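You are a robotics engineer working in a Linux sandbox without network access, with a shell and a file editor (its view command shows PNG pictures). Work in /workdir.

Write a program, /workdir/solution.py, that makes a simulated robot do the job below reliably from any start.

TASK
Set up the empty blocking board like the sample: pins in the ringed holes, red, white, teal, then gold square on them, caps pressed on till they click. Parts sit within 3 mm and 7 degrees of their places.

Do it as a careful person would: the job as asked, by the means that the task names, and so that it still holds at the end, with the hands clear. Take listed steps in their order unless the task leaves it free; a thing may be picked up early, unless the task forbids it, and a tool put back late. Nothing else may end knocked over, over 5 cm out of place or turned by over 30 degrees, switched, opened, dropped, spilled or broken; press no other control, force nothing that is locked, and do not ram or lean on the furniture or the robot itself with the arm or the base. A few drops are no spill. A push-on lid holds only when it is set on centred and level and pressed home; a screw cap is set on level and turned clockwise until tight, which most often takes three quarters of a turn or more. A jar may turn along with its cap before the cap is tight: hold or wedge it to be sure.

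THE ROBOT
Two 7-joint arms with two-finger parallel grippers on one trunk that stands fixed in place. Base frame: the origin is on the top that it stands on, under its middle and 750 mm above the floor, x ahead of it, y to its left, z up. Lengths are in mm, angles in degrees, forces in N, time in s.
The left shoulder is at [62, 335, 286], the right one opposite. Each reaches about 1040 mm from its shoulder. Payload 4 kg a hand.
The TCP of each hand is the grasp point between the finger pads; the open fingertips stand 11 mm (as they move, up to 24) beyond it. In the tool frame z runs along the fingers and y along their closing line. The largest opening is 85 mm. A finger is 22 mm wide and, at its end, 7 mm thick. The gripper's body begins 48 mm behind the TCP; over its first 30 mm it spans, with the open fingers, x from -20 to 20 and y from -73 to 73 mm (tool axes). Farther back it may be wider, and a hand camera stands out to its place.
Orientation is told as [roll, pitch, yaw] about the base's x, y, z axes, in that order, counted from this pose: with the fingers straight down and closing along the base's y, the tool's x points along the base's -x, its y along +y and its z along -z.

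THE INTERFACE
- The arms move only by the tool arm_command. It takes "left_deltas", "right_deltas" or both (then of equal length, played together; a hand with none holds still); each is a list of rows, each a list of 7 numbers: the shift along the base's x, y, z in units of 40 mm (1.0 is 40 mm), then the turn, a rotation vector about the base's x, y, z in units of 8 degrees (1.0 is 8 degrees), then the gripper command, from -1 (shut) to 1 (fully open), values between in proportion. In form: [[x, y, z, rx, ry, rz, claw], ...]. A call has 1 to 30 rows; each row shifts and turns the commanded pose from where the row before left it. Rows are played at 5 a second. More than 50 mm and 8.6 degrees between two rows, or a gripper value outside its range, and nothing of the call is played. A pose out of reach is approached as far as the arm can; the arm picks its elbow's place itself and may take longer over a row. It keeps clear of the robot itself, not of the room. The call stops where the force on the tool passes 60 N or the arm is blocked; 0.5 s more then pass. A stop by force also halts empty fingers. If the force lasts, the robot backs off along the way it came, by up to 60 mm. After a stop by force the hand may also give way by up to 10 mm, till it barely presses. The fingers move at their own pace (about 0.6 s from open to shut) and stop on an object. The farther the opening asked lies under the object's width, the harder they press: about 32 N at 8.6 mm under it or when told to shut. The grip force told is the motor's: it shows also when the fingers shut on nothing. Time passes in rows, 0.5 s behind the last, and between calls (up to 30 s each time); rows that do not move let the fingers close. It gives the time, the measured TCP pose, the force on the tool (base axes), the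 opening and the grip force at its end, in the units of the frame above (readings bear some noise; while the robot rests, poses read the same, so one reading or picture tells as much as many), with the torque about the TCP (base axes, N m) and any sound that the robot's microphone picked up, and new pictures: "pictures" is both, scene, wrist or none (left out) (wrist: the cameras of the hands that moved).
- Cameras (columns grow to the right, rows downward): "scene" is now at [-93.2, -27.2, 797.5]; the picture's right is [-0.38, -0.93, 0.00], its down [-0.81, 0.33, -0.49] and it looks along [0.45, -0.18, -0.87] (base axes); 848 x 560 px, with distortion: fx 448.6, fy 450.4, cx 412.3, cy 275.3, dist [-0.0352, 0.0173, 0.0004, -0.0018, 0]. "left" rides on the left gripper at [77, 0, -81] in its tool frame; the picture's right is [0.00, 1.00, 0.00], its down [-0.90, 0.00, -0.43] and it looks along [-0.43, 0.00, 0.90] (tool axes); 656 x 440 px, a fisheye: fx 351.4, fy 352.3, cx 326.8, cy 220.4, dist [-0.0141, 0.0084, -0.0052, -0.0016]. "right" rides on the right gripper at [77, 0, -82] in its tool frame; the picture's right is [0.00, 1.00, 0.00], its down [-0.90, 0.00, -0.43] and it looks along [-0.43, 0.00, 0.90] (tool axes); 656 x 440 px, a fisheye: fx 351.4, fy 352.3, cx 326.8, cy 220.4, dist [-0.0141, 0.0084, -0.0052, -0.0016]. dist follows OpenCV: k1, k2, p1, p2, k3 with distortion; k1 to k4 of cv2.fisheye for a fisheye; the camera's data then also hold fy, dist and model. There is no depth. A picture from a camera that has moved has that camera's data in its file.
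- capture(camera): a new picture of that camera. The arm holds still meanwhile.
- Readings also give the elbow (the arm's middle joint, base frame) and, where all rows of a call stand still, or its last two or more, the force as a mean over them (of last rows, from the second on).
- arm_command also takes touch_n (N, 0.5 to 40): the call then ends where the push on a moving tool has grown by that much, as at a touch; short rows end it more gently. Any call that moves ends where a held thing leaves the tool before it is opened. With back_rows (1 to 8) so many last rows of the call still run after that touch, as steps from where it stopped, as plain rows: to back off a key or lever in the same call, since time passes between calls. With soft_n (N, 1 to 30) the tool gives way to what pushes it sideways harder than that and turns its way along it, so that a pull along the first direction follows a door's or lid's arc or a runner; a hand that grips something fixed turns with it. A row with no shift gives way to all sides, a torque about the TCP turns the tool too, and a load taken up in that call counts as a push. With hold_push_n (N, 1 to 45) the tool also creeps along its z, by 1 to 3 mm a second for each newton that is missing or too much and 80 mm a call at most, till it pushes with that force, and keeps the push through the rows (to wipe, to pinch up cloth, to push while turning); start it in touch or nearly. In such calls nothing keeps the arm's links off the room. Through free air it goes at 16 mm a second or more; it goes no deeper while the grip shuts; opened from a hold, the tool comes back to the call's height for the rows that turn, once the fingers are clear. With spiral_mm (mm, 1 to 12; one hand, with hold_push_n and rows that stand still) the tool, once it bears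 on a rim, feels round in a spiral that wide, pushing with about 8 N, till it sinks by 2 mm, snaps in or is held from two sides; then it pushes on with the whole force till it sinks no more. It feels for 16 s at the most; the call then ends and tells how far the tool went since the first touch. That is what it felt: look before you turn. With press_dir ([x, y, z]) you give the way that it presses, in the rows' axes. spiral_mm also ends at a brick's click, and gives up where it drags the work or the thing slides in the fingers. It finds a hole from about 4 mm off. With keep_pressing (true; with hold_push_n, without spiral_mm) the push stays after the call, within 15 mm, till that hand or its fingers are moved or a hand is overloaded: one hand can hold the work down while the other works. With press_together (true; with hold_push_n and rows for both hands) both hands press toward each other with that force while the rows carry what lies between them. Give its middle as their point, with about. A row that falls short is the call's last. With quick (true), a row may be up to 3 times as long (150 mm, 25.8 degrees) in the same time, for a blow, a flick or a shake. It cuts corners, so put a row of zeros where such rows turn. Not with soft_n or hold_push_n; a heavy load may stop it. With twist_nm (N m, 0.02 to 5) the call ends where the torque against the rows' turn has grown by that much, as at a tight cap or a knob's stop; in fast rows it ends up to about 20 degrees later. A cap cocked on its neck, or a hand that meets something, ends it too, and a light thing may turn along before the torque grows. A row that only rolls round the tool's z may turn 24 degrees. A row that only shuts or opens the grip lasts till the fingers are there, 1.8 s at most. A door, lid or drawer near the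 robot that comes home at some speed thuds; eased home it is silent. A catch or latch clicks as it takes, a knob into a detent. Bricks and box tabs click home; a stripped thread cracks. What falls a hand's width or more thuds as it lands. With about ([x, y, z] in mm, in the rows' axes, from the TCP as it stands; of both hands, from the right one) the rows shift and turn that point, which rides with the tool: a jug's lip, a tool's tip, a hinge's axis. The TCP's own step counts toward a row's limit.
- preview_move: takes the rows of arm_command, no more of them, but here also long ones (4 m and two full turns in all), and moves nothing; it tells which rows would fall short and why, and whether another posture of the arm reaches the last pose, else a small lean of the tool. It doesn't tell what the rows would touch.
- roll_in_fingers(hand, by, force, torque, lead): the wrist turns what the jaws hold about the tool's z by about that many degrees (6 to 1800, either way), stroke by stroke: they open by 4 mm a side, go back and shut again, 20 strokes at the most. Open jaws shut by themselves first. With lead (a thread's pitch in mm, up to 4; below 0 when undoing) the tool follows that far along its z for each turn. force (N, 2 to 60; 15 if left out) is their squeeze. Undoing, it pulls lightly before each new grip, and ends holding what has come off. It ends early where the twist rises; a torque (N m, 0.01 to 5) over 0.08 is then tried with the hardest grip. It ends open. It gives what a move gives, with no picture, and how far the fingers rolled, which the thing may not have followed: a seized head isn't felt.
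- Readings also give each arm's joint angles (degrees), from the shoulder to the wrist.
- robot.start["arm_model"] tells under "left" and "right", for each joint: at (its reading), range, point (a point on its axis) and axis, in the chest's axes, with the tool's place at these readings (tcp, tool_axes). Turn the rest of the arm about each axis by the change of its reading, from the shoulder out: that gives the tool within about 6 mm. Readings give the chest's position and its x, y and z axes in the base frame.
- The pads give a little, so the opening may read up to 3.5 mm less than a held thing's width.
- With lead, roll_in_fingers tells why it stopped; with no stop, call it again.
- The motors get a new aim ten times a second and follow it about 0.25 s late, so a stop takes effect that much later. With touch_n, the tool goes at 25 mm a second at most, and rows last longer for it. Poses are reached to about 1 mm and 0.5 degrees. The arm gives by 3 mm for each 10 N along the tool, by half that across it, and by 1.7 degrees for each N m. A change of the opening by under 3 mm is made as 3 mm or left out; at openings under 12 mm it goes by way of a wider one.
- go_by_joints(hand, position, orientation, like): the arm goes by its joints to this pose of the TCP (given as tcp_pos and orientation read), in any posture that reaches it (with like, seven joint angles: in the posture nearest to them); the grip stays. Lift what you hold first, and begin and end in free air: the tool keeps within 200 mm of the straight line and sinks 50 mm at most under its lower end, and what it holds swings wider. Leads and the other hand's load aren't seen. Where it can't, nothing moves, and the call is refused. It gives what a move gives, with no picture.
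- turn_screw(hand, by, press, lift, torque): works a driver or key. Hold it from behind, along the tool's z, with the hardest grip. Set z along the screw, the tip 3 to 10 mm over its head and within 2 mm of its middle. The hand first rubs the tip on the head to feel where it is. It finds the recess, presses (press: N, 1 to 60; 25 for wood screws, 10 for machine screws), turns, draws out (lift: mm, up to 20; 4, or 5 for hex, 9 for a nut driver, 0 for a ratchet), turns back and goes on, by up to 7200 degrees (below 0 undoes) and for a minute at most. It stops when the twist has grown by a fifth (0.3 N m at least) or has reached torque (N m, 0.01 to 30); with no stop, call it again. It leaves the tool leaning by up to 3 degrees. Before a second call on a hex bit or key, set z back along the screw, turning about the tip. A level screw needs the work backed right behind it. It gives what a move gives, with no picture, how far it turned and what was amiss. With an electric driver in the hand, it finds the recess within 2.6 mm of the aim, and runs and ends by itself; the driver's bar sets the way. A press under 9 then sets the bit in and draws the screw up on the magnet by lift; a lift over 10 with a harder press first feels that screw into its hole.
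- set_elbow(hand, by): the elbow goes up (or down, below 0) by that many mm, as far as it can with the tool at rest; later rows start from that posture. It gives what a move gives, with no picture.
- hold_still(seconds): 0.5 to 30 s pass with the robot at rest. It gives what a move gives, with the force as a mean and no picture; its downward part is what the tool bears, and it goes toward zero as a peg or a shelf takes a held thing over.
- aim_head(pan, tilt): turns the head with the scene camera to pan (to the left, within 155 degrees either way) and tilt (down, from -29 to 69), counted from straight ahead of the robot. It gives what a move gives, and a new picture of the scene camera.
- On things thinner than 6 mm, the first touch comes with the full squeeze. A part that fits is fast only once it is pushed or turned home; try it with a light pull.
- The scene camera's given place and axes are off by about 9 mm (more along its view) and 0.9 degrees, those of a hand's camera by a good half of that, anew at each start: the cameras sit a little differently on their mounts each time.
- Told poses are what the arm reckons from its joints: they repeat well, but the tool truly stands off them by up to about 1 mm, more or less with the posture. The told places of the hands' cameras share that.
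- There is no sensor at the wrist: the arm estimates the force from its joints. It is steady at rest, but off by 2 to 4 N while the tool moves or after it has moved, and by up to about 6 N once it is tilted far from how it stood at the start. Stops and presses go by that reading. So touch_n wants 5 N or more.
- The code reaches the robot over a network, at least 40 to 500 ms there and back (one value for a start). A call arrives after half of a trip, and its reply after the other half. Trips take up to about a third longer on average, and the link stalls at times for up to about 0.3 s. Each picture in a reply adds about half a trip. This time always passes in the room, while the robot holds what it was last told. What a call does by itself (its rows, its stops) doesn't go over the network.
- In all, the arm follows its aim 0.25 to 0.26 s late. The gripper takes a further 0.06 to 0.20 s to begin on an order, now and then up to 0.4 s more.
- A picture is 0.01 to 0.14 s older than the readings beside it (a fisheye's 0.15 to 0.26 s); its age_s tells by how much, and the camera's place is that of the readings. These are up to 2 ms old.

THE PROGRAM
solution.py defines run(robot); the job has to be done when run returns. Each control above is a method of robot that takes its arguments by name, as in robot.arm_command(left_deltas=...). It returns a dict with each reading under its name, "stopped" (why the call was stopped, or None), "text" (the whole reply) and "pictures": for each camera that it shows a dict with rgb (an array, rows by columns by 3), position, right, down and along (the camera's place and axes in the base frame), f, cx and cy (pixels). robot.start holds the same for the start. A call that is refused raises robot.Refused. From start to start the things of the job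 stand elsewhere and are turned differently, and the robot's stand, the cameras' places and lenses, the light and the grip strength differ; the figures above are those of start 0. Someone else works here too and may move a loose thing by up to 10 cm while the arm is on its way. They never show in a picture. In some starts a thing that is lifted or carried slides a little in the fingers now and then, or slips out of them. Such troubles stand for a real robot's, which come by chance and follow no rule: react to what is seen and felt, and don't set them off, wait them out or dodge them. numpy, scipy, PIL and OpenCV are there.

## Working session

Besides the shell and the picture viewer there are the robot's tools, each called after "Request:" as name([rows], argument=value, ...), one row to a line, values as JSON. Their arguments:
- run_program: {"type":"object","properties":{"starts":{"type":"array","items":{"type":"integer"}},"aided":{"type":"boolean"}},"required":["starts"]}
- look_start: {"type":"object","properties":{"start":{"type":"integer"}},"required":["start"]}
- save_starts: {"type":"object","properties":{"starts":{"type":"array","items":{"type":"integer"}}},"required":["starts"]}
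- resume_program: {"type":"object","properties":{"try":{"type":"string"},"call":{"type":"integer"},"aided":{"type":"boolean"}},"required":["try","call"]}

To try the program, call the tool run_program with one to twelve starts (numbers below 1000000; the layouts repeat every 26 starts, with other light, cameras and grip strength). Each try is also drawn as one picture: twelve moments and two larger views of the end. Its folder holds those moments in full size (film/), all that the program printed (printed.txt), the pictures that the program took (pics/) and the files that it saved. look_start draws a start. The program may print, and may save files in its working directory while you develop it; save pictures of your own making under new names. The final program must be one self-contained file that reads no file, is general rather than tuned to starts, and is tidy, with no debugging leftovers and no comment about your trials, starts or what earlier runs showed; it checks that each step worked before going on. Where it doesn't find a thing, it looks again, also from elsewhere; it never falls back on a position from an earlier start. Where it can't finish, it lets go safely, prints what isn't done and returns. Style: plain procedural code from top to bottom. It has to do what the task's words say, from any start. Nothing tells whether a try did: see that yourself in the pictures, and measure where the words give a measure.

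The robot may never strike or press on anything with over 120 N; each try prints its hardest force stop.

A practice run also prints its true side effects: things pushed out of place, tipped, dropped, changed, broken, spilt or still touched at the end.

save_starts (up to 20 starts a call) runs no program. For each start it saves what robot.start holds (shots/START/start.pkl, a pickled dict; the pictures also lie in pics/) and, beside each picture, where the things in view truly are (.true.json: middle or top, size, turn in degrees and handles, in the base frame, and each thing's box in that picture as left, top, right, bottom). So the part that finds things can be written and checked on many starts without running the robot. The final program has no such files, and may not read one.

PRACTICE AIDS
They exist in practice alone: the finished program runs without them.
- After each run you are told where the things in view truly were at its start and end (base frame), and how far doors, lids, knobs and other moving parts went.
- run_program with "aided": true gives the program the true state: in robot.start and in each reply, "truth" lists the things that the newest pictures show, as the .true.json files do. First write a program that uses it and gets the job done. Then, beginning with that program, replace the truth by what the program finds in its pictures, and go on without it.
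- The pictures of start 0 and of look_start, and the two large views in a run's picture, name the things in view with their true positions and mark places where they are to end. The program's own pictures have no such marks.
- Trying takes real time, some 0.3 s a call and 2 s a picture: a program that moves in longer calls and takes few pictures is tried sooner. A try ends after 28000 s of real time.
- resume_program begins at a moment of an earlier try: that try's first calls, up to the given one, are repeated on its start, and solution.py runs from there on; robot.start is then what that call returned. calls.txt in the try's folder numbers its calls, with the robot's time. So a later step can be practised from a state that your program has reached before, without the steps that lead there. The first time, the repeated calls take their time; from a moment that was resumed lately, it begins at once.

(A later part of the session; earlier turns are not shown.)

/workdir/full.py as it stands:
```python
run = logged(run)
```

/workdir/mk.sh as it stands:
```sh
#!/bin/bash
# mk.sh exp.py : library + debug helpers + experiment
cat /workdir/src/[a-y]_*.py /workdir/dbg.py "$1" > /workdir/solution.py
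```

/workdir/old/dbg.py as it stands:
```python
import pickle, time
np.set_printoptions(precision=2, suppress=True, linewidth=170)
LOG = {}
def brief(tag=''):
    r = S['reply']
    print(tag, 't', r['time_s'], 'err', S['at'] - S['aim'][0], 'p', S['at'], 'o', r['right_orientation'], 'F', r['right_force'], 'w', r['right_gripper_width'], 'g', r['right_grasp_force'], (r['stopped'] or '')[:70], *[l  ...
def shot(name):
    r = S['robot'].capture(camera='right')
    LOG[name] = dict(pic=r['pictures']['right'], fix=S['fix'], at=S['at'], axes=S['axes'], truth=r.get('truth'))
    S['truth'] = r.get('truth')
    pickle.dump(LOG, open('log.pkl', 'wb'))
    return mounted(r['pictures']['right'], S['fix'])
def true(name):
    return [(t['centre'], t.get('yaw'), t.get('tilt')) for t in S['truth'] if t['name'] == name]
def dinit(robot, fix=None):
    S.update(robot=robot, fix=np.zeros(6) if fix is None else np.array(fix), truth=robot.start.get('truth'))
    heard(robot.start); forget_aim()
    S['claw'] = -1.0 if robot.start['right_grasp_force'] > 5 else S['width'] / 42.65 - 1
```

```bash
cd /workdir && cat src/m_motion.py src/n_look.py
```

```text
# ------------------------------------------------------------------ motion

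SHOULDER = np.array([62.0, -335.0, 286.0])
UPPER_ARM, FOREARM, WRIST = 421.0, 314.0, 310.0
SWIVELS = np.radians(np.arange(-50, 51, 10.0))[:, None]
EYE, SIGHT = np.array([77.0, 0.0, -82.0]), np.array([-0.43, 0.0, 0.9])
HOME = np.array([460.0, -230.0, 280.0]), np.array([0.0, 0.0, 180.0])
TALLEST, SAG = 80.0, 55.0
HANG = {None: 25.0, 'pin': 68.0, 'square': 32.0, 'cap': 28.0}    # how far hand and load reach under the TCP
HELD_WIDTHS = {'pin': (3.5, 9.0), 'square': (50.0, 62.0), 'cap': (11.0, 19.0)}


class Missed(Exception):
    """A step did not come out as it should."""


class Stuck(Missed):
    """The arm can't get there from its present posture."""


def stance(yaw, pitch=0.0, roll=0.0):
    """An attitude, with its yaw inside the span that the wrist turns through."""
    return np.array([roll, pitch, (yaw - 10.0) % 360 + 10.0])


def azimuth(place):
    return bearing(place[:2] - SHOULDER[:2])


def within_reach(place, attitude):
    return 262 < np.linalg.norm(place - WRIST * tool_axes(attitude)[:, 2] - SHOULDER) < 724


def twist(start, end, axis):
    return np.degrees(np.arctan2((np.cross(start, end) * axis).sum(-1), (start * end).sum(-1)))


def posture(place, attitude):
    """The easiest elbow-up posture for a pose: its strain (1 with the wrist at its ends), joint angles and elbow."""
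    axes = tool_axes(attitude)
    span = place - WRIST * axes[:, 2] - SHOULDER
    length, way = np.linalg.norm(span), unit(span)
    along = min((UPPER_ARM ** 2 - FOREARM ** 2 + length ** 2) / (2 * length), UPPER_ARM - 1)
    side = unit(np.cross(UP, way))
    out = np.cos(SWIVELS) * np.cross(way, side) + np.sin(SWIVELS) * side
    elbows = along * way + np.sqrt(UPPER_ARM ** 2 - along ** 2) * out
    upper, fore = unit(elbows), unit(span - elbows)
    second, fourth, sixth = unit(np.cross(UP, upper)), unit(np.cross(upper, fore)), unit(np.cross(fore, axes[:, 2]))
    second *= np.sign(second @ side + 1e-9)[:, None]
    joints = np.stack([twist(heading(90), second, UP), twist(UP, upper, second), twist(second, fourth, -upper),
                       twist(upper, fore, fourth), twist(fourth, sixth, -fore), twist(fore, axes[:, 2], sixth),
                       twist(sixth, -axes[:, 1], -axes[:, 2])], -1)
    strains = (np.abs(joints[:, 4:]) / [175, 117, 175]).max(-1)
    best = np.argmin(strains ** 6 + 0.5 * SWIVELS[:, 0] ** 2)
    return strains[best], joints[best], SHOULDER + elbows[best]


def strain(place, attitude):
    return posture(place, attitude)[0] if within_reach(place, attitude) else np.inf


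def heard(reply):
    """Keep a reply's readings."""
    roll, pitch, yaw = reply['right_orientation']
    before = S['attitude'][2]
    S['at'] = np.array(reply['right_tcp_pos'], float)
    S['attitude'] = np.array([roll, pitch, before + wrap(yaw - before)])
    S['axes'] = tool_axes(S['attitude'])
    S['force'] = np.array(reply['right_force'], float)
    S['elbow'] = np.array(reply['right_elbow'], float)
    S['width'] = reply['right_gripper_width']
    S['sounds'] += reply.get('heard') or ''
    return reply


def forget_aim():
    S['aim'] = (S['at'], S['attitude'])


def rows_between(start, end, claw, pace, spin):
    shift, change = end[0] - start[0], end[1] - start[1]
    span = np.hypot(change[1], abs(change[0]) + abs(change[2]))
    count = int(max(np.ceil(np.linalg.norm(shift) / pace), np.ceil(span / spin)))
    axes = [tool_axes(start[1] + change * k / max(count, 1)) for k in range(count + 1)]
    return [[*map(float, shift / count / 40), *map(float, turn_between(a, b) / 8), claw]
            for a, b in zip(axes, axes[1:])]


def rows_through(poses, pace, spin):
    return [row for a, b in zip(poses, poses[1:]) for row in rows_between(a, b, S['claw'], pace, spin)]


def still(count):
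    return [[0.0] * 6 + [S['claw']]] * count


def play(rows, **options):
    """Play rows on the working arm, under half a turn in each call; gives why it stopped, or None."""
    for first in range(0, len(rows), 21):
        reply = heard(S['robot'].arm_command(right_deltas=rows[first:first + 21], **options))
        if reply['stopped']:
            forget_aim()
            if S['held']:
                check_held()
            return reply['stopped']
    return None


def still_held():
    """Whether the jaws still hold what they took."""
    if S['held'] and not HELD_WIDTHS[S['held']][0] < S['width'] < HELD_WIDTHS[S['held']][1]:
        S.update(held=None, lost=S['at'])
    return S['held'] is not None


def check_held():
    thing = S['held']
    if not still_held():
        raise Missed(f'the {thing} is not in the hand')


def arrived(place, attitude):
    return np.linalg.norm(S['at'] - place) < 6 and np.abs(S['attitude'] - attitude).max() < 3


def path(poses, pace=40.0, rest=0):
    """Go through poses (place, attitude), pace mm a row at most, then rest for some rows."""
    place, attitude = poses[-1]
    for stops in (poses, poses[-1:]):
        if play(rows_through([S['aim']] + stops, pace, 8.2) + still(rest)):
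            raise Missed('the arm was stopped on its way')
        if arrived(place, attitude):
            settled = 0.4 * (rest >= 2)
            S['aim'] = (place + settled * (S['at'] - place), attitude + settled * (S['attitude'] - attitude))
            return
        forget_aim()
        if np.linalg.norm(S['at'] - place) > 30 or np.linalg.norm(S['force']) > 9:
            break
    raise Stuck('the arm fell short')


def move(place, attitude=None, **options):
    path([(np.array(place, float), S['aim'][1] if attitude is None else attitude)], **options)


def push(place, force, pace):
    """Go straight toward a place; True if the push on the tool grew by that force on the way."""
    start, attitude = S['aim']
    end = S['aim'] = (np.array(place, float), attitude)
    stopped = play(rows_through([(start, attitude), end], pace, 8.2), touch_n=force)
    if stopped and 'as much as was asked' in stopped:
        way = unit(end[0] - start)
        S['aim'] = (start + way * ((S['at'] - start) @ way), attitude)
    return stopped is not None


def feel(place, force, pace):
    """Go straight toward a place; True if the tool met something. The force reading wavers, so a touch has to repeat."""
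    stop = None
    for _ in range(5):
        if not push(place, force, pace):
            return False
        if stop is not None and np.linalg.norm(S['at'] - stop) < 1.5:
            break
        stop = S['at']
    return True


def thread(mouth, attitude, sink, step):
    """Lower the held thing until its point is sink mm into a mouth, lifting it and trying beside that after a miss."""
    offsets = list(np.vstack([np.zeros((1, 2)), step * circle(6), 2 * step * circle(12)]))
    stops = []
    for _ in range(len(offsets)):
        offset = offsets.pop(0)
        place, _ = holding_at(mouth + np.r_[offset, 0], attitude, S['point'])
        move(place + 13 * UP, attitude, pace=20, rest=3)
        S['sounds'] = ''
        met = feel(place - sink * UP, 6, 2.0)
        stop = S['at'][2] - place[2]
        print('thread', offset, met, stop, S['sounds'])
        if not met or 'snap' in S['sounds'] or stop < max([0] + [height for height, _ in stops]) - 0.7 * sink:
            return
        stops.append((stop, offset))
        offsets[:0] = [spot for height, spot in stops if height < stop - 0.7 * sink][:1]
        move(np.r_[S['aim'][0][:2], place[2] + 13], pace=10)
    raise Missed(f"the {S['held']} did not go into its place")


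def clear_height():
    """The TCP's height at which the hand and its load pass over everything."""
    return TALLEST + 10 + HANG[S['held']]


def rise(more=0.0):
    place = S['aim'][0]
    if place[2] < clear_height() + more - 1:
        move([place[0], place[1], clear_height() + more], pace=20)


def route(start, end):
    """Poses that lead up, across and down to a pose, as low as the arm's reach allows."""
    for extra in (0, 40, 80, 140, 0):
        a, b = [(np.r_[place[:2], max(place[2], clear_height() + extra)], attitude) for place, attitude in (start, end)]
        if all(within_reach(a[0] + t * (b[0] - a[0]), a[1] + t * (b[1] - a[1])) for t in np.linspace(0, 1, 15)):
            break
    return [a, b, end]


def rehearse(poses):
    """What the arm would fall short of on a way through these poses; empty if nothing."""
    pace, spin = 60.0, 12.0
    while len(rows_through([S['aim']] + poses, pace, spin)) > 30:
        pace, spin = 1.2 * pace, 1.2 * spin
    text = S['robot'].preview_move(right_deltas=rows_through([S['aim']] + poses, pace, spin) or still(1))['text']
    return text if 'would fall short' in text else ''


def swing(place, attitude):
    """Go by the joints into the easiest posture for a pose; False if the arm finds no way."""
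    try:
        reply = heard(S['robot'].go_by_joints(hand='right', position=place.tolist(), orientation=wrap(attitude).tolist(),
                                              like=posture(place, attitude)[1].tolist()))
    except S['robot'].Refused as why:
        print('refused', place, attitude, why)
        return False
    S['attitude'][2] = attitude[2] + wrap(S['attitude'][2] - attitude[2])
    forget_aim()
    if S['held']:
        check_held()
    if reply['stopped']:
        raise Missed('the arm was stopped on its way')
    return True


def travel(place, attitude, rest=3):
    """Go to a pose over the top of everything: in a line where that keeps the elbow up, else by the joints."""
    poses = route(S['aim'], (place, attitude))
    sagged = np.linalg.norm(S['elbow'] - posture(*S['aim'])[2]) > 110
    try:
        if sagged or abs(attitude[2] - S['aim'][1][2]) > 70 or rehearse(poses):
            rise(SAG)
            poses, above = [(place, attitude)], (np.r_[place[:2], max(place[2], clear_height() + SAG)], attitude)
            if not (swing(*above) or swing(*HOME) and swing(*above)):
                raise Stuck('the arm found no way')
        path(poses, rest=rest)
    except Missed:
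        S['failed'].append((place, attitude))
        raise


def alike(a, b):
    return apart(a[0], b[0]) < 8 and np.abs(a[1] - b[1]).max() < 7


def best_plan(plans):
    """The poses of the cheapest of some plans (cost, poses) that the arm can take with ease and that has not failed."""
    rated = []
    for cost, poses in plans:
        strains = np.array([strain(*pose) for pose in poses])
        if strains.max() < 0.97:
            failures = sum(alike(pose, other) for pose in poses for other in S['failed'])
            rated.append((cost + 4 * (strains ** 6).sum() + 4 * failures, poses))
    for _, poses in sorted(rated, key=lambda plan: plan[0])[:14]:
        trouble = rehearse(route(S['aim'], poses[0]))
        if not trouble or 'another posture of the arm reaches' in trouble:
            return poses
    raise Stuck('no way was found to reach the place')


def close_in(pose, what):
    """Lower the open fingers round a thing."""
    feel(pose[0], 8, 6)
    if np.linalg.norm(S['at'] - pose[0]) > 2.5 or np.abs(S['attitude'] - pose[1]).max() > 2:
        S['failed'].append(pose)
        raise Missed(f'the fingers did not get round the {what}')


def set_opening(opening):
    """The opening that the fingers take along with the next rows."""
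    S['claw'] = float(np.clip(opening / 42.5 - 1, -1, 1))


def grip(opening):
    set_opening(opening)
    play(still(1))


def take(thing, opening, point, axis, over=None):
    """Shut the fingers on a thing. Note a point and an axis of it in the hand, and the attitude for setting it down."""
    grip(opening)
    if not HELD_WIDTHS[thing][0] < S['width'] < HELD_WIDTHS[thing][1]:
        raise Missed(f'the fingers did not get hold of the {thing}')
    S.update(held=thing, point=(point - S['at']) @ S['axes'] * [1, 0, 1], axis=unit(axis @ S['axes'] * [1, 0, 1]),
             over=over, origin=S['aim'], misses=0)


def release(opening):
    check_held()
    grip(opening)
    S['held'] = None


def tip_reach(opening):
    """How far the fingertips stand beyond the TCP."""
    return np.sqrt(57.5 ** 2 - (opening / 2 - 5.7) ** 2) - 33.0


def hold_point(attitude, width, opening, depth):
    """Where in the tool's frame a thing's middle lies if the fingertips reach depth mm below it."""
    up = tool_axes(attitude)[2]
    point = np.array([-11 * np.clip(up[0] / 0.707, -1, 1), 0, tip_reach(width)])
    lowest = tip_reach(width) * up[2] - 11 * abs(up[0]) - (opening / 2 + 7) * abs(up[1])
    way = up * [1, 0, 1]
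    return point + way * (lowest + depth - point @ up) / (way @ up)


def holding_at(middle, attitude, point):
    """The pose that has a point of the tool's frame at a place."""
    return np.asarray(middle[:3], float) - tool_axes(attitude) @ point, attitude


def raised(pose, by):
    return pose[0] + by * UP, pose[1]


# ------------------------------------------------------------ looking round

LOOKOUTS = ((440, -190, 120), (510, 0, 240), (290, -350, 130), (620, -220, 160), (300, -60, 200))


def look():
    """A picture of the hand camera, with its colour cast and its mount's error taken out."""
    picture = dict(S['robot'].capture(camera='right')['pictures']['right'], opening=S['width'])
    if S['tones'] is None:
        S['tones'] = tone_curves(mounted(picture, S['fix']))
    return mounted(toned(picture, S['tones']), S['fix'])


def viewpoint(target, attitude, height):
    """The pose at a height from which the hand camera has the target in the middle of its picture."""
    eye, sight = np.array([EYE, SIGHT]) @ tool_axes(attitude).T
    return np.asarray(target[:3], float) - eye + sight * (height + eye[2] - target[2]) / sight[2], attitude


def look_at(target, yaw, pitch=15.0, height=0.0):
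    """A picture of a place, from as near to this attitude and height as is safe and within reach."""
    views = []
    for swerve in range(-180, 180, 20):
        for tilt in (0, -15, 15, -30):
            for extra in (0, 50, 110):
                pose = viewpoint(target, stance(yaw + swerve, pitch + tilt), max(height, clear_height()) + extra)
                views.append((abs(swerve) / 30 + abs(tilt) / 8 + extra / 15, [pose]))
    travel(*best_plan(views)[0])
    return look()


def lookouts(near=None, recall=False):
    """Pictures from high up, with the places they show: first of a given place, then of all the table.

    With recall, those taken before come first."""
    yield from S['overviews'][-2:] if recall else []
    first = [] if near is None else [(near[0], near[1], azimuth(near) + 180)]
    for x, y, yaw in first + list(LOOKOUTS):
        spot = np.array([x, y, 0.0])
        S['overviews'].append((look_at(spot + 40 * heading(yaw), yaw, 20.0, 280.0), spot))
        yield S['overviews'][-1]


def seen_over(cam, point, frame, z):
    """How far from a frame's middle the line of sight to a point passes at height z."""
    if frame is None:
        return np.inf
    return apart(cam['eye'] + (point[:3] - cam['eye']) * (z - cam['eye'][2]) / (point[2] - cam['eye'][2]), frame)


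def cap_spots(cam, z):
    """Where at height z a picture shows pink patches of a cap's size."""
    spots = [(on_level(cam, pixel, z), area) for pixel, area in cap_blobs(cam)]
    return [spot for spot, area in spots
            if spot[0] > 0 and 40 < area * (np.linalg.norm(spot - cam['eye']) / cam['f']) ** 2 < 650]


def note_sample(cam):
    """The sample is known by its caps, which stand in a square."""
    tops = np.reshape(cap_spots(cam, CAP_SEATED), (-1, 3))
    for row in apart(tops[:, None], tops[None]):
        sides = tops[np.abs(row - 2 * PITCH) < 5]
        if S['sample'] is None and len(sides) == 2 and abs(apart(*sides) - 2.83 * PITCH) < 7:
            S['sample'] = sides.mean(0)


def board_in(cam):
    """Whether a picture shows the board where it stood; its frame is refined on that."""
    fit = fit_board(cam, S['board'])
    if fit is None or len(fit[1]) < 6 or apart(fit[0], S['board']) > 3 or abs(fit[0][3] - S['board'][3]) > 2.5:
        return False
    for way in np.round(circle(4)):
        beyond = np.r_[placed(fit[0], way * PITCH), fit[0][3]]
        if len(hole_centres(cam, beyond, np.nonzero(GRID @ way > PITCH)[0])[0]) >= 2:
            return False
    S['board'] = fit[0]
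    return True


def find_board():
    """Find the board to be set up: at first the one with all its holes open, later the one near its old place."""
    known = S['board']
    for cam, spot in lookouts(known):
        note_sample(cam)
        for count, frame in grid_guesses(cam, spot, 230):
            if known is None and count < 22 or known is not None and apart(frame, known) > 160:
                continue
            frame[:3] = cam['eye'] + (frame[:3] - cam['eye']) * (BOARD_TOP - cam['eye'][2]) / (frame[2] - cam['eye'][2])
            if seen_over(cam, frame, S['sample'], BOARD_TOP) < 70:
                continue
            close = look_at(frame, S['aim'][1][2], 15.0)
            for _, guess in grid_guesses(close, frame, 30)[:1]:
                fit = fit_board(close, guess)
                if fit is not None and np.ptp(GRID[fit[1]], axis=0).min() == 4 * PITCH:
                    S['board'] = fit[0]
                    if known is not None:
                        S['board'][3] = known[3] + wrap(fit[0][3] - known[3], 90)
                    return
    raise Missed('the board was not found')


def view_board(pose_of):
    """A picture that shows the board where it is known to be, from the pose that pose_of() gives for that place."""
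    for _ in range(3):
        travel(*pose_of())
        cam = look()
        if S['held']:
            check_held()
        if board_in(cam):
            return cam
        find_board()
    raise Missed('the board does not show past the hand')


def calibrate():
    """Find the error of the hand camera's mount from views of the empty board."""
    find_board()
    views, side = [], azimuth(S['board'])
    for yaw, pitch, height, aside in ((180, 5, 110, 85), (245, 25, 105, 0), (240, -12, 180, 0), (180, 20, 210, 0),
                                      (180, 5, 110, -85), (110, 38, 105, 0), (110, -15, 105, 0)):
        travel(*viewpoint(S['board'][:3] + aside * heading(side + 90), stance(side + yaw, pitch), height))
        cam = look()
        for _, guess in grid_guesses(cam, S['board'], 20)[:1]:
            fit = fit_board(cam, guess)
            if fit is not None and len(fit[1]) >= 12:
                views.append((cam['told'], *fit))
    if len(views) < 5:
        raise Missed('the board did not show in enough views')
    fix, board, worst = solve_mount(views)
    print('calibration', fix, board, worst, len(views))
    if worst > 2.0:
        raise Missed('the views of the board disagree')
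    S.update(fix=fix, board=board, overviews=[(mounted(cam['told'], fix), spot) for cam, spot in S['overviews']])
    S['first views'] = [mounted(view[0], fix) for view in views] + [cam for cam, _ in S['overviews']]


def find_rack():
    """Refine the rack's frame on a picture from straight above."""
    known = S['rack']
    for frame in rack_candidates(known):
        for _ in range(2):
            cam = look_at(frame, frame[3] % 180 + 90, 24.0)
            score, guess = rack_guess(cam, frame, 100)
            if score < 0.6:
                break
            aimed, (frame, share) = frame, fit_block(cam, guess, RACK_HALF)
            print('rack', score, frame, share)
            if share > 0.5 and apart(frame, aimed) < 15:
                if known is not None:
                    frame[3] = known[3] + wrap(frame[3] - known[3], 180)
                S['rack'] = frame
                return
    raise Missed('the rack was not found')


def rack_candidates(known):
    if known is not None:
        yield known
    for cam, spot in lookouts(known, known is None):
        score, frame = rack_guess(cam, spot, 230)
        if score > 0.6:
            yield frame
```

```bash
cd /workdir && cat src/o_room.py src/p_pins.py src/q_squares.py
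```

```text
# -------------------------------------------------------- room for the hand

def pin_tops():
    return placed(S['board'], CORNERS, PIN_TOP - BOARD_TOP)


def standing_pins():
    """The tops of the pins that are set, and of those that wait in the rack."""
    done = [k for k in range(4) if k not in S['open']]
    return np.vstack([pin_tops()[done], placed(S['rack'], SLOTS[len(done) + 1:], PIN_TOP - RACK_TOP)])


def hand_points():
    """Points on the outside of the nearly shut hand and its camera, in the tool's frame."""
    points = []
    for z in np.arange(20, -100, -8.0):
        wide, thick = np.interp(-z, [-24, 27, 70], [21, 45, 67]), np.interp(-z, [0, 30, 70, 90], [12, 22, 24, 45])
        points += [(x, side * wide, z) for x in (-thick, 0, thick) for side in (-1, 1)]
        points += [(side * thick, y * wide, z) for y in (-0.5, 0.5) for side in (-1, 1) if z < 0]
    points += [EYE + [x, y, z] for x in (-22, 0, 22) for y in (-30, -10, 10, 30) for z in (-20, 20)]
    return np.array(points)


def is_table(rgb):
    return (rgb.max(-1) < 125) & (np.ptp(rgb, axis=-1) < 0.2 * rgb.max(-1) + 7)


def crowding(poses):
    """For each pose, how many points of the hand lie where no picture has shown free air."""
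    points = np.array([place + hand_points() @ tool_axes(attitude).T for place, attitude in poses])
    taken = points[..., 2] < TALLEST + 4
    known = np.zeros_like(taken)
    for cam in [cam for cam, _ in S['overviews'][-3:]] + S['views'][-3:]:
        pixels = project(cam, points)
        rgb = sample(cam['rgb'], pixels)
        shown = np.isfinite(rgb[..., 0]) & ~hidden_by_hand(cam, pixels)
        known |= shown
        taken &= ~(shown & (is_table(np.nan_to_num(rgb)) | (pinkness(np.nan_to_num(rgb)) > 0)))
    for frame, half in ((S['rack'], RACK_HALF), (S['board'], np.array([BOARD_HALF] * 2))):
        over = within(frame, points, half + 12)
        taken = np.where(over, within(frame, points, half) & (points[..., 2] < frame[2]), taken & known)
    for top in standing_pins():
        taken |= (apart(points, top) < 17) & (points[..., 2] < TALLEST + 2)
    return taken.sum(-1)


def within(frame, points, half):
    local = (points - frame[:3]) @ np.array([heading(frame[3]), heading(frame[3] + 90)]).T
    return (np.abs(local) < half).all(-1)


def roomiest(plans):
    counts = crowding([poses[0] for _, poses in plans])
    return best_plan([(cost + count, poses) for (cost, poses), count in zip(plans, counts)])


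# ------------------------------------------------------------ setting pins

PIN_OPEN = 26.0
RACK_EDGES = (((-76, -25), -90), ((-90, 0), 180), ((-76, 25), 90))    # at the end that is emptied first; ways out


def slant_attitude():
    """The attitude over the board in which a thing hangs upright that was taken slantwise as it lay."""
    return stance(azimuth(S['board']) + 100, 45)


def take_standing_pin(foot, yaw):
    """Take an upright pin by its top; False if there is none."""
    set_opening(30)
    pose = foot + 66 * UP, stance(yaw)
    travel(*raised(pose, 28))
    close_in(pose, 'pin')
    grip(0)
    if S['width'] < 2:
        rise()
        return False
    take('pin', 0, foot, UP, stance(S['rack'][3] % 180 + 90))
    S['upright'] = True
    move(pose[0] + 24 * UP, pace=8)
    return True


def take_from_rack():
    set_opening(30)
    find_rack()
    foot = np.r_[placed(S['rack'], SLOTS[4 - len(S['open'])])[:2], PIN_IN_RACK]
    return take_standing_pin(foot, S['rack'][3] % 180 + 90)


def seen_before(rods):
    """How well the first pictures show the likeliest of some pins."""
    return max(rod_score(cam, rods).max() for cam in S['first views'])


def slant_views(target, yaws):
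    cams = [look_at(target + 28 * heading(yaw), yaw, 0.0) for yaw in yaws]
    S['views'] += cams
    return cams


def standing_near(place):
    """Pins (middle, axis) that seem to stand near a place where none did before."""
    cams = slant_views(np.r_[place[:2], 40], azimuth(place) + np.array([90, 180, 270]))
    spots = placed([place[0], place[1], PIN_LENGTH / 2, 0], mesh(45, 45, 1.5))
    spots[..., 2] += BOARD_TOP * within(S['board'], spots, BOARD_HALF) + RACK_TOP * within(S['rack'], spots, RACK_HALF)
    rods = np.concatenate([spots, np.broadcast_to(UP, spots.shape)], -1)
    score = joint_score(cams, rods.reshape(-1, 6)).reshape(spots.shape[:2])
    for row, col in list(zip(*peaks(score, 0.3, 9)))[:4]:
        rod, quality = best_rod(cams, rods[row, col][None], [1, 1, 0, 0.02, 0.02, 0])
        print('standing', rod, quality, seen_before(rod[None]))
        if quality > seen_before(rod[None]) + 0.3 and apart(rod, standing_pins()).min() > 10:
            yield rod


def loose_pins(place):
    """Pins (middle, axis) that show where the first pictures showed none: near a place at first, then anywhere."""
    examined = []
    for count, (cam, spot) in enumerate(lookouts(place)):
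        for middle, axis in rod_guesses(cam, spot, 170)[:5]:
            level = streak_rods(cam['eye'], middle, axis, np.add(FLOORS, PIN_R), [0])
            if any(apart(middle, other) < 15 for other in examined) or seen_before(level) > 0.55:
                continue
            examined.append(middle)
            cams = slant_views(middle, bearing(axis) + np.array([90, 270])) + [cam]
            rod, quality = fit_rod(cams, cam['eye'], middle, axis)
            print('rod', middle, rod, quality, seen_before(rod[None]))
            steep = abs(rod[5]) > 0.85
            if quality > seen_before(rod[None]) + 0.45 and not (steep and apart(rod, standing_pins()).min() < 15):
                yield rod
        if count == 0:
            yield from standing_near(place)


def pin_pose(middle, attitude, depth):
    return holding_at(middle, attitude, hold_point(attitude, 2 * PIN_R, PIN_OPEN, depth))


def take_lying_pin(middle, axis):
    """Take a lying or leaning pin crosswise, with the fingertips just off what it lies on."""
    plans = []
    for yaw in bearing(axis) + np.array([0, 180]):
        for pitch in range(-45, 46, 5):
            lean = abs(axis @ tool_axes(stance(yaw, pitch))[:, 2])
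            for along in (0, 6, 12) if lean < 0.35 else ():
                pose = pin_pose(middle + along * axis * np.sign(axis @ heading(yaw)), stance(yaw, pitch), PIN_R)
                plans.append((15 * lean + along / 8, [pose, raised(pose, 60)]))
    pose, _ = roomiest(plans)
    set_opening(PIN_OPEN)
    travel(*raised(pose, 25))
    if feel(pose[0] - 5 * UP, 6, 3):
        if S['at'][2] > pose[0][2] + 4:
            S['failed'].append(pose)
            raise Missed('the fingers did not get round the pin')
        forget_aim()
        move(S['at'] + UP, rest=1)
    take('pin', 0, middle, axis)
    S['upright'] = False
    move(S['aim'][0] + 20 * UP, pace=7)


def take_loose_pin():
    set_opening(0)
    for rod in loose_pins(S['rack'] if S['lost'] is None else S['lost']):
        middle, axis = rod[:3], rod[3:] * (1 if rod[5] >= 0 else -1)
        if axis[2] < 0.85:
            return take_lying_pin(middle, axis)
        # The pads set a leaning pin upright as they shut in the way of its lean.
        foot = middle + 0.3 * PIN_LENGTH * axis - 0.8 * PIN_LENGTH * UP
        yaws = bearing(axis) + np.arange(90, 450, 30 if axis[2] > 0.995 else 180)
        (_, attitude), = roomiest([(0.0, [(foot + 66 * UP, stance(yaw))]) for yaw in yaws])
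        if take_standing_pin(foot, attitude[2]):
            return
        set_opening(0)
    raise Missed('the pin was not found')


def measure_held_pin():
    """Look at the end of the pin that is held crosswise, against the rack, and note its middle and the way to its tip."""
    way = S['axis'] * np.sign(S['axis'][0])
    start = S['point'] + way * (13 - S['point'][0]) / way[0]
    for spot in ((-40, 14), (-40, -14), (10, 14), (10, -14)):
        plans = []
        for yaw in S['rack'][3] + np.array([0, 180]):
            attitude = stance(yaw, 20)
            eye, end = np.array([EYE, start + 20 * way]) @ tool_axes(attitude).T
            reach = (clear_height() + eye[2] - RACK_TOP) / (eye[2] - end[2])
            plans.append((0.0, [(placed(S['rack'], spot) - eye + reach * (eye - end), attitude)]))
        travel(*best_plan(plans)[0])
        seen = pin_end(look(), S['at'] + S['axes'] @ start, S['axes'] @ way, S['axes'][:, 1])
        if seen is not None:
            S.update(point=start + (seen[0] - PIN_LENGTH / 2) * way, axis=way if seen[1] else -way)
            return
    raise Missed('the end of the pin does not show')


def stand_pin_up():
    """Get the pin that is held crosswise to hang tip up: it is laid with its tip over the rack's edge and taken there."""
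    find_rack()
    measure_held_pin()
    pitch, plans = np.degrees(np.arctan(S['axis'][2] / S['axis'][0])), []
    for spot, way in RACK_EDGES:
        edge, way = placed(S['rack'], spot, PIN_R), S['rack'][3] + way
        lay = holding_at(edge - 12 * heading(way), stance(way + 180 * (S['axis'][0] > 0), pitch), S['point'])
        plans.append((0.0, [pin_pose(edge + 9 * heading(way), stance(way + 180, -45), 7.5), lay]))
    pick, lay = roomiest(plans)
    travel(*raised(lay, 20))
    feel(lay[0] - 8 * UP, 6, 2.5)
    if S['at'][2] > lay[0][2] + 12:
        raise Missed('the pin did not get down to the rack')
    middle, out = np.r_[(S['at'] + S['axes'] @ S['point'])[:2], RACK_TOP + PIN_R], -heading(pick[1][2])
    release(14)
    S['lost'] = middle
    move(S['aim'][0] + 25 * UP, pace=9)
    set_opening(PIN_OPEN)
    travel(*raised(pick, 22))
    close_in(pick, 'pin')
    take('pin', 0, middle - PIN_LENGTH / 2 * out, out, slant_attitude())
    S['upright'] = True
    move(pick[0] + 20 * UP, pace=7)


def touch_board(attitude, corner):
    """Find by touch, on the flat of the board beside a corner's hole, how far the held pin hangs down."""
    place, _ = holding_at(placed(S['board'], 1.5 * CORNERS[corner]), attitude, S['point'])
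    path([(place + (PIN_TOP + 16 - BOARD_TOP) * UP, attitude), (place + 24 * UP, attitude)], rest=1)
    if not feel(place - 22 * UP, 6, 4):
        raise Missed('the pin did not touch the board')
    S['point'] = S['point'] + (place[2] - S['at'][2]) * UP @ S['axes']
    move(S['aim'][0] + 13 * UP, pace=13)


def set_pin():
    if not still_held() and not take_from_rack():
        take_loose_pin()
    if not S['upright']:
        stand_pin_up()
    attitude = S['over']
    forward = -heading(attitude[2])
    cam = view_board(lambda: holding_at(np.r_[(S['board'][:3] - 58 * forward)[:2], PIN_TOP + 16], attitude, S['point']))
    at, axes = S['at'], S['axes']
    corner = max(S['open'], key=lambda k: placed(S['board'], CORNERS[k]) @ forward)
    touch_board(attitude, corner)
    foot = None if attitude[1] else pin_foot(cam, at + axes @ S['point'], forward)
    print('in hand', S['point'], None if foot is None else (foot - at) @ axes - S['point'])
    if foot is not None:
        S['point'] = (foot - at) @ axes
    mouth = placed(S['board'], CORNERS[corner])
    thread(mouth, attitude, 8, 1.3)
    met = feel(S['aim'][0] - 14 * UP, 6, 2.5)
    print('depth', (S['at'] + S['axes'] @ S['point'])[2] - PIN_FOOT)
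    if not met or abs((S['at'] + S['axes'] @ S['point'])[2] - PIN_FOOT) > 4:
        raise Missed('the pin did not go to the bottom of its hole')
    release(20)
    S['open'].remove(corner)
    rise()


# ---------------------------------------------------------- laying squares

def stack_height(level):
    """The height of the underside of the square at this level of the stack."""
    return BOARD_TOP + level * SQUARE_THICK


def square_candidates(colour):
    if colour in S['squares']:
        yield S['squares'][colour]
    for cam, spot in lookouts(S['squares'].get(colour), colour not in S['squares']):
        found = []
        for guess in square_guesses(cam, spot, 300, STAND_TOP + STITCH):
            if min(seen_over(cam, guess, frame, stack_height(3)) for frame in (S['sample'], S['board'])) > 40:
                frame, quality, name = fit_square(cam, guess)
                if quality > 0.35:
                    S['squares'][name] = frame
                    found += [frame] * (name == colour)
        yield from found


def find_square(colour):
    """The frame of a loose square, at the height of its underside."""
    for guess in square_candidates(colour):
        cam = look_at(guess, S['aim'][1][2], 20.0)
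        frame, quality, name = fit_square(cam, guess, True)
        if quality > 0.55 and name == colour and frame[2] < stack_height(2):
            for floor in (0.0, STAND_TOP):
                if abs(frame[2] - STITCH - floor) < 4:
                    frame = fit_square(cam, np.r_[frame[:2], floor + STITCH, frame[3]])[0]
            S['squares'][colour] = frame
            return frame - [0, 0, STITCH, 0]
    raise Missed(f'the {colour} square was not found')


def board_view(attitude, point):
    """The pose from which the camera sees the board past a held square."""
    place, _ = holding_at(np.r_[S['board'][:2], PIN_TOP + 16], attitude, point)
    return place + (45 + attitude[1]) * heading(attitude[2]), attitude


def take_square(colour, level):
    set_opening(68)
    square = find_square(colour)
    depth = 3.0 if square[2] == STAND_TOP else -1.0
    plans = []
    for pitch in (20, 10, 28, 36, 44, 0):
        for k in range(4):
            attitude = stance(square[3] + 90 * k, pitch)
            point = hold_point(attitude, 2 * SQUARE_HALF, 68, depth)
            pick = holding_at(square, attitude, point)
            for j in range(4):
                over = stance(S['board'][3] + 90 * j, pitch)
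                end = holding_at(np.r_[S['board'][:2], stack_height(level)], over, point)
                cost = abs(pitch - 20) / 10 + abs(over[2] - attitude[2]) / 120
                plans.append((cost, [pick, board_view(over, point), end]))
    pick, _, end = best_plan(plans)
    travel(*raised(pick, 22))
    frame, quality, name = fit_square(look(), square + [0, 0, STITCH, 0])
    if quality < 0.35 or name != colour or apart(frame, square) > 4:
        raise Missed(f'the {colour} square no longer lies there')
    close_in(pick, 'square')
    take('square', 0, square[:3], UP, end[1])
    move(pick[0] + 20 * UP, pace=10)


def square_with_board():
    """The attitude in which the held square lies square with the board."""
    return stance(S['over'][2] + wrap(S['board'][3] - S['over'][2], 90), S['over'][1])


def stacked(cam, level):
    """Whether a picture shows the right square on the pins, down at its level."""
    meant = np.r_[S['board'][:2], stack_height(level) + STITCH, S['board'][3]]
    frame, quality, name = fit_square(cam, meant, True)
    print('stack', frame - meant, quality, name)
    return quality > 0.35 and name == COLOURS[level] and apart(frame, meant) < 3.5 and abs(frame[2] - meant[2]) < 6


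def lay_square(level):
    colour = COLOURS[level]
    if not still_held():
        take_square(colour, level)
    cam = view_board(lambda: board_view(square_with_board(), S['point']))
    attitude = square_with_board()
    meant = np.r_[S['at'] + S['axes'] @ S['point'] + STITCH * UP, S['attitude'][2], 0.0]
    seen, quality, _ = fit_pattern(cam, tilted, meant, np.array([0.3, 0.3, 0.6, 0.8, 2.0]))
    print('in hand', seen - meant, quality)
    if quality > 0.4:
        S['point'] = (seen[:3] - STITCH * UP - S['at']) @ S['axes']
        askew = seen[3] - meant[3]
        attitude = attitude - [0, 0, askew * np.clip(abs(askew) - 1.5, 0, 1)]
    tops = np.r_[S['board'][:2], PIN_TOP]
    move(*holding_at(tops + 18 * UP, attitude, S['point']))
    thread(tops, attitude, 12, 1.8)
    feel(holding_at(np.r_[tops[:2], stack_height(level) + 1], attitude, S['point'])[0], 6, 4)
    release(66)
    rise()
    play(still(2))
    if not stacked(look(), level):
        raise Missed(f'the {colour} square does not lie on the pins')
```

```bash
cd /workdir && cat src/r_caps.py src/s_run.py; cat e7.py; cat pr.sh ev.sh lg.py crop.py ed.py
```

```text
# ------------------------------------------------------------ fitting caps

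CAP_GRIP, CAP_OPEN = 10.0, 23.0


def loose_caps(cam):
    """Where a picture shows caps that are not on a pin."""
    return [spot for spot in cap_spots(cam, CAP_R)
            if 150 < apart(spot, SHOULDER) < 830 and seen_over(cam, spot, S['sample'], CAP_SEATED) > 48
            and seen_over(cam, spot, pin_tops(), CAP_SEATED).min() > 10]


def cap_candidates():
    yield from list(S['caps'])
    for cam, _ in lookouts(S['lost']):
        S['caps'] = sorted(loose_caps(cam), key=lambda spot: apart(spot, S['rack']))
        yield from list(S['caps'])


def forget_cap(spot):
    S['caps'] = [other for other in S['caps'] if apart(other, spot) > 12]


def find_cap():
    """The middle of a loose cap and the way to its closed end."""
    for guess in cap_candidates():
        forget_cap(guess)
        yaw = azimuth(guess) + 180 + np.clip(S['aim'][1][2] - azimuth(guess) - 180, -70, 70)
        cams, pixels = [], []
        for pitch in (28.0, 0.0):
            cam = look_at(guess, yaw, pitch)
            spots = [spot for spot in loose_caps(cam) if seen_over(cam, spot, guess, guess[2]) < 25]
            if not spots:
                break
            spot = min(spots, key=lambda spot: seen_over(cam, spot, guess, guess[2]))
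            cams.append(cam)
            pixels.append(project(cam, spot))
            guess, yaw = on_level(cam, pixels[-1], guess[2]), S['aim'][1][2]
        else:
            S['views'] += cams
            near = crossing(cams, pixels)
            for floor in (0.0, RACK_TOP, stack_height(4)):
                if abs(near[2] - floor - CAP_R) < 9:
                    near[2] = floor + CAP_R
            cap = measure_cap(cams, near, range(0, 360, 10), 8)
            if cap is not None:
                S['caps'].insert(0, cap[0])
                return cap
    raise Missed('no loose cap was found')


def pink_at(cam, middle):
    """Whether a picture shows a cap's colour round a point."""
    patch = sample(cam['rgb'], project(cam, middle) + mesh(7, 7, 1) * cam['f'] / np.linalg.norm(middle - cam['eye']))
    r, g, b = np.moveaxis(np.nan_to_num(patch), -1, 0)
    return ((r > 1.2 * g + 8) & (b > 0.85 * g) | (np.minimum(r, b) > g + 4) & (g > 140)).mean() > 0.15


def cap_pose(middle, attitude, depth):
    return holding_at(middle, attitude, hold_point(attitude, 2 * CAP_R, CAP_OPEN, depth))


def slant_pose(middle, yaw):
    """The pose that takes a lying cap slantwise from behind its closed end, so that a quarter turn stands it up."""
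    return cap_pose(middle, stance(yaw + 180, -45), 6.0)


def way_on_rack():
    """The way that a cap on the rack should point, to leave room for the slanting hand."""
    rest = np.r_[S['rack'][:2], RACK_TOP + CAP_R]
    ways = azimuth(rest) + np.array([-110, -125, -95, -140, 110, 125, 95, 140])
    poses = [slant_pose(rest, way) for way in ways]
    return ways[np.argmin(crowding(poses) + 0.1 * np.arange(len(ways)) + [100 * (not within_reach(*p)) for p in poses])]


def grasp_cap(pose, middle, axis, laying):
    """Take a cap; laying is an attitude in which it can be laid down again."""
    travel(*raised(pose, 20))
    if not pink_at(look(), middle):
        raise Missed('the cap no longer lies there')
    close_in(pose, 'cap')
    take('cap', CAP_GRIP, middle, axis, laying)
    S['upright'] = (tool_axes(slant_attitude()) @ S['axis'])[2] > 0.99
    forget_cap(middle)
    move(pose[0] + 16 * UP, pace=8)


def take_lying(middle, axis):
    """Take a lying cap from above, so that it can be laid on the rack the right way round."""
    rest, way, plans = np.r_[S['rack'][:2], RACK_TOP + CAP_R], way_on_rack(), []
    for flip in (0, 180):
        for pitch in (0, 10, -10, 20, -20, 30, -30):
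            for roll in (0, 5, -5, 10, -10):
                pick = cap_pose(middle - axis, stance(bearing(axis) + flip, pitch, roll), 5.7)
                end = cap_pose(rest - heading(way), stance(way + flip, pitch), 5.7)
                plans.append((abs(pitch) / 12 + abs(roll) / 4, [pick, raised(pick, 95), end]))
    pick, _, end = roomiest(plans)
    grasp_cap(pick, middle, axis, end[1])


def take_standing(middle):
    pick, = roomiest([(0.0, [cap_pose(middle, stance(yaw, 45), 5.7)]) for yaw in range(0, 360, 20)])
    grasp_cap(pick, middle, UP, stance(way_on_rack() + 180, -45))


def bare_wood(cam, middle):
    """Whether a picture shows nothing but wood round the place of a cap."""
    wood = is_wood(colours_at(cam, placed([*middle, 0], mesh(13, 13, 2), -CAP_R)))
    return wood.mean() > 0.85 and not any(pink_at(cam, spot) for spot in placed([*middle, 0], 9 * circle(4)))


def put_on_rack():
    """Lay the held cap on a free part of the rack. Gives its middle and the way to its closed end."""
    for _ in range(3):
        rests = placed(S['rack'], [(0, 0), (-45, 0), (45, 0)], CAP_R)
        travel(*raised(holding_at(rests[0], S['over'], S['point']), 70))
        cam = look()
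        check_held()
        for rest in rests:
            if bare_wood(cam, rest):
                end = holding_at(rest, S['over'], S['point'])
                path([raised(end, 45), raised(end, 24)], pace=25)
                feel(end[0] - 2 * UP, 5, 3.5)
                if S['at'][2] < end[0][2] + 11:
                    release(CAP_OPEN)
                    S['caps'].insert(0, rest)
                    move(S['aim'][0] + 22 * UP, pace=11)
                    return rest, S['axes'] @ S['axis']
                move(*raised(end, 45))
        find_rack()
    raise Missed('there is no place on the rack for the cap')


def take_cap():
    """Get a cap into the hand so that it is upright in the attitude for mounting; a lying one goes by way of the rack."""
    if not still_held():
        set_opening(CAP_OPEN)
        middle, axis = find_cap()
        if axis[2]:
            take_standing(middle)
        else:
            take_lying(middle, axis)
    for _ in range(3):
        if S['upright']:
            return
        middle, axis = put_on_rack()
        travel(*viewpoint(middle, stance(azimuth(middle) + 70, 15), 62.0))
        cam = look()
        S['views'].append(cam)
        cap = measure_cap([cam], middle, bearing(axis) + np.arange(-40, 41, 10), 14)
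        if cap is None or cap[1][2]:
            raise Missed('the cap does not lie on the rack as it was laid')
        pose = slant_pose(cap[0], bearing(cap[1]))
        if strain(*pose) < 0.9 and crowding([pose])[0] < 2:
            grasp_cap(pose, *cap, pose[1])
        else:
            take_lying(*cap)
    if not S['upright']:
        raise Missed('the cap does not lie the right way')


def mount_cap():
    """Set a cap on the bare pin that is farthest ahead of the hand."""
    take_cap()
    attitude = slant_attitude()
    forward = -heading(attitude[2])
    cam = view_board(lambda: holding_at(np.r_[(S['board'][:3] - 74 * forward)[:2], TALLEST + 24], attitude, S['point']))
    meant = S['at'] + S['axes'] @ S['point']
    middle, _, share = match_cap([cam], meant, [UP], 9)
    print('in hand', (middle - meant) @ np.array([forward, np.cross(UP, forward)]).T, share)
    if share > 0.1:
        S['point'] = (middle - S['at']) @ S['axes']
    # If this attempt fails, the next one lays the cap down and takes it anew.
    S['upright'] = False
    if shows_hole(cam, middle):
        S['axis'] = -S['axis']
        raise Missed('the cap is upside down')
    corner = max(S['bare'], key=lambda k: pin_tops()[k] @ forward)
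    mouth = pin_tops()[corner] + CAP_HALF * UP
    move(*holding_at(mouth + 22 * UP, attitude, S['point']))
    thread(mouth, attitude, 5, 1.3)
    feel(S['aim'][0] - 7 * UP, 5, 1.5)
    print('left', (S['at'] + S['axes'] @ S['point'])[2] - CAP_SEATED, S['sounds'])
    release(CAP_OPEN)
    S['bare'].remove(corner)
    if 'snap' not in S['sounds']:
        S['to press'].append(corner)
    rise()


def press_cap(corner):
    """Press a cap with the shut fingertips until it clicks."""
    set_opening(0)
    top = np.r_[pin_tops()[corner][:2], CAP_SEATED + CAP_HALF + tip_reach(0)]
    travel(top + 10 * UP, stance(slant_attitude()[2]), rest=1)
    S['sounds'] = ''
    for force in (10, 20, 32):
        touched = push(top - (4 + 0.4 * force) * UP, force, 1.2)
        print('press', force, touched, S['at'][2] - top[2], S['sounds'])
        if 'snap' in S['sounds']:
            S['to press'].remove(corner)
            rise()
            return
        if S['at'][2] < top[2] - 6:
            S['to press'].remove(corner)
            S['bare'].append(corner)
            raise Missed('the cap is no longer on its pin')
    raise Missed('the cap did not click')


def cap_pin():
    if not S['to press']:
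        mount_cap()
    for corner in list(S['to press']):
        press_cap(corner)


# ----------------------------------------------------------------- the job

def park_other_arm(robot):
    place, attitude = np.array(robot.start['left_tcp_pos'], float), np.array(robot.start['left_orientation'], float)
    swerve = -bearing(place - SHOULDER * [1, -1, 1])
    end = np.array([420.0, 335.0, 340.0]), attitude + [0, 0, swerve]
    heard(robot.arm_command(left_deltas=rows_between((place, attitude), end, 1.0, 40.0, 8.0)))
    forget_aim()


def get_clear(miss):
    """Lift the hand over everything, whatever state it is in, and unwind an arm that is stuck."""
    stuck = isinstance(miss, Stuck)
    for _ in range(3):
        try:
            rise(SAG * stuck)
            break
        except Missed:
            stuck = True
            forget_aim()
    if stuck:
        swing(*HOME)


def put_back():
    """Set what the hand holds down where it was taken, and lift the hand clear."""
    try:
        if still_held():
            place, attitude = S['origin']
            travel(place + 25 * UP, attitude)
            feel(place, 6, 3)
            release(S['width'] + 12)
            S['lost'] = S['at']
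        rise()
    except Missed as miss:
        get_clear(miss)


def persist(step, *details):
    """Do a step, and again after each miss, until one kind of miss keeps coming."""
    misses = []
    while True:
        try:
            return step(*details)
        except Missed as miss:
            misses.append(str(miss))
            if misses.count(misses[-1]) > (2 if 'not found' in misses[-1] else 5) or len(misses) > 14:
                raise
            print(f'Trying again: {miss}.')
            get_clear(miss)
            S['misses'] += 1
            if S['misses'] >= 3:
                put_back()


def inspect():
    """Check in a last picture that the board stands in its place with a cap on every pin."""
    set_opening(85)
    cam = look_at(S['board'], S['aim'][1][2], 18.0, 160.0)
    if not board_in(cam):
        find_board()
        raise Missed('the board has moved')
    if not all(pink_at(cam, top) for top in pin_tops()):
        raise Missed('a cap does not show on its pin')


def begin(robot):
    S.update({'robot': robot, 'fix': np.zeros(6), 'tones': None, 'claw': 1.0, 'attitude': np.zeros(3), 'sounds': '',
              'held': None, 'lost': None, 'misses': 0, 'failed': [], 'views': [], 'overviews': [],
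              'board': None, 'rack': None, 'sample': None, 'squares': {}, 'caps': [],
              'open': [0, 1, 2, 3], 'bare': [0, 1, 2, 3], 'to press': []})
    scene = robot.start['pictures']['scene']
    note_sample(mounted(toned(scene, tone_curves(mounted(scene, S['fix']))), S['fix']))
    park_other_arm(robot)


def run(robot):
    begin(robot)
    steps = [('finding the board', calibrate)]
    steps += [(f'pin {number}', set_pin) for number in (1, 2, 3, 4)]
    steps += [(f'the {colour} square', lay_square, level) for level, colour in enumerate(COLOURS)]
    steps += [(f'cap {number}', cap_pin) for number in (1, 2, 3, 4)]
    steps += [('the last check', inspect)]
    try:
        swing(*HOME)
        while steps:
            persist(*steps[0][1:])
            steps.pop(0)
        print('Done: the board is set up like the sample.')
    except Missed as miss:
        print(f"Not done: {', '.join(step[0] for step in steps)} ({miss}).")
        get_clear(miss)
        put_back()
def job(robot):
    begin(robot); swing(*HOME); persist(calibrate)
    rng = np.random.default_rng(int(abs(robot.start['pictures']['scene']['f']) * 1000))
    try:
        for k in range(3):
            DROPS['pin', robot.count.get('pin', 0) + 1] = int(rng.integers(3, 17))
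            persist(set_pin)
        look_at(S['board'], 200)
        builtins.print([(t['centre'][2], t['tilt']) for t in LOG[-1]['reply']['truth'] if t['name'] == 'blocking pin'])
    except Missed as m:
        builtins.print('gave up', m); get_clear(m); put_back()
run = logged(job)
#!/bin/bash
# pr.sh run : compact print
sed -E 's/ J \[[^]]*\]//; s/stopped in row ([0-9]+) \(right hand\): the force on the tool changed.*the  ?/TOUCH /; s/, /,/g' /workdir/runs/$1*/trace.txt | cut -c1-200
#!/bin/bash
grep -E "^($2)" runs/$1*/trace.txt | sed -E 's/np.float(32|64)//g; s/([0-9]\.[0-9]{2})[0-9]+/\1/g; s/ +/ /g; s/Trying again/T/' | cut -c1-110
from dev import *
def load(run):
    L=pickle.load(open(sorted(glob.glob(f'runs/{run}/log.pkl') or glob.glob(f'runs/{run}*/log.pkl'))[0],'rb'))
    for e in L:
        for c,p in e.get('pics',{}).items(): p['rgb']=cv2.imdecode(p['rgb'],1)
    first=[e for e in L if 'pics' in e][0]; tones=tone_curves(mounted(first['pics']['right'],np.zeros(6)))
    for e in L: e['tones']=tones
    return {e['n']:e for e in L}
def camof(e,fix=None): return mounted(dict(toned(e['pics']['right'],e['tones']),opening=e['reply'].get('right_gripper_width',30)), e['fix'] if fix is None else fix)
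def truth(e,name): return [t for t in e['reply'].get('truth') or [] if t['name']==name]
if __name__=='__main__':
    L=load(sys.argv[1]); sc=float(sys.argv[2]); c=[int(v) for v in sys.argv[3].split(',')]; cols=int(sys.argv[4])
    ns=[int(k) for k in sys.argv[5:]] or [n for n in L if 'pics' in L[n]]
    ims=[]
    for k in ns:
        im=cv2.resize(L[k]['pics']['right']['rgb'][c[1]:c[3],c[0]:c[2]],None,fx=sc,fy=sc,interpolation=cv2.INTER_CUBIC if sc>1 else cv2.INTER_AREA)
        cv2.putText(im,str(k),(4,14),0,0.5,(255,255,0),1); ims.append(im)
    while len(ims)%cols: ims.append(ims[0]*0)
    save('/tmp/a.png',np.vstack([np.hstack(ims[i:i+cols]) for i in range(0,len(ims),cols)]))
from lg import *
# crop.py scale x0,y0,x1,y1 cols run:n ...
sc=float(sys.argv[1]); c=[int(v) for v in sys.argv[2].split(',')]; cols=int(sys.argv[3]); ims=[]; cache={}
for a in sys.argv[4:]:
    run,n=a.split(':')
    if run not in cache: cache={run:load(run)}
    im=cv2.resize(camof(cache[run][int(n)])['rgb'][c[1]:c[3],c[0]:c[2]],None,fx=sc,fy=sc,interpolation=cv2.INTER_CUBIC if sc>1 else cv2.INTER_AREA)
    cv2.putText(im,a,(4,14),0,0.5,(255,255,0),1); ims.append(im)
while len(ims)%cols: ims.append(ims[0]*0)
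save('/tmp/a.png',np.vstack([np.hstack(ims[i:i+cols]) for i in range(0,len(ims),cols)]))
def sub(f,a,b,cnt=1):
    f='/workdir/'+f; s=open(f).read(); assert a in s,(f,a); open(f,'w').write(s.replace(a,b,cnt))
def cut(f,a,b,new):
    f='/workdir/'+f; s=open(f).read(); i=s.index(a); j=s.index(b,i) if b else len(s); open(f,'w').write(s[:i]+new+s[j:])
```

```bash
cd /workdir && cp -r src old/src_v6 && ./mk.sh full.py && python -c "import solution" && ls runs | tail -5 && df -h /workdir | tail -1
```

```text
022_start412
022_start413
022_start414
022_start415
022_start416
/dev/vda        252G  6.4G   75G   8% /
```

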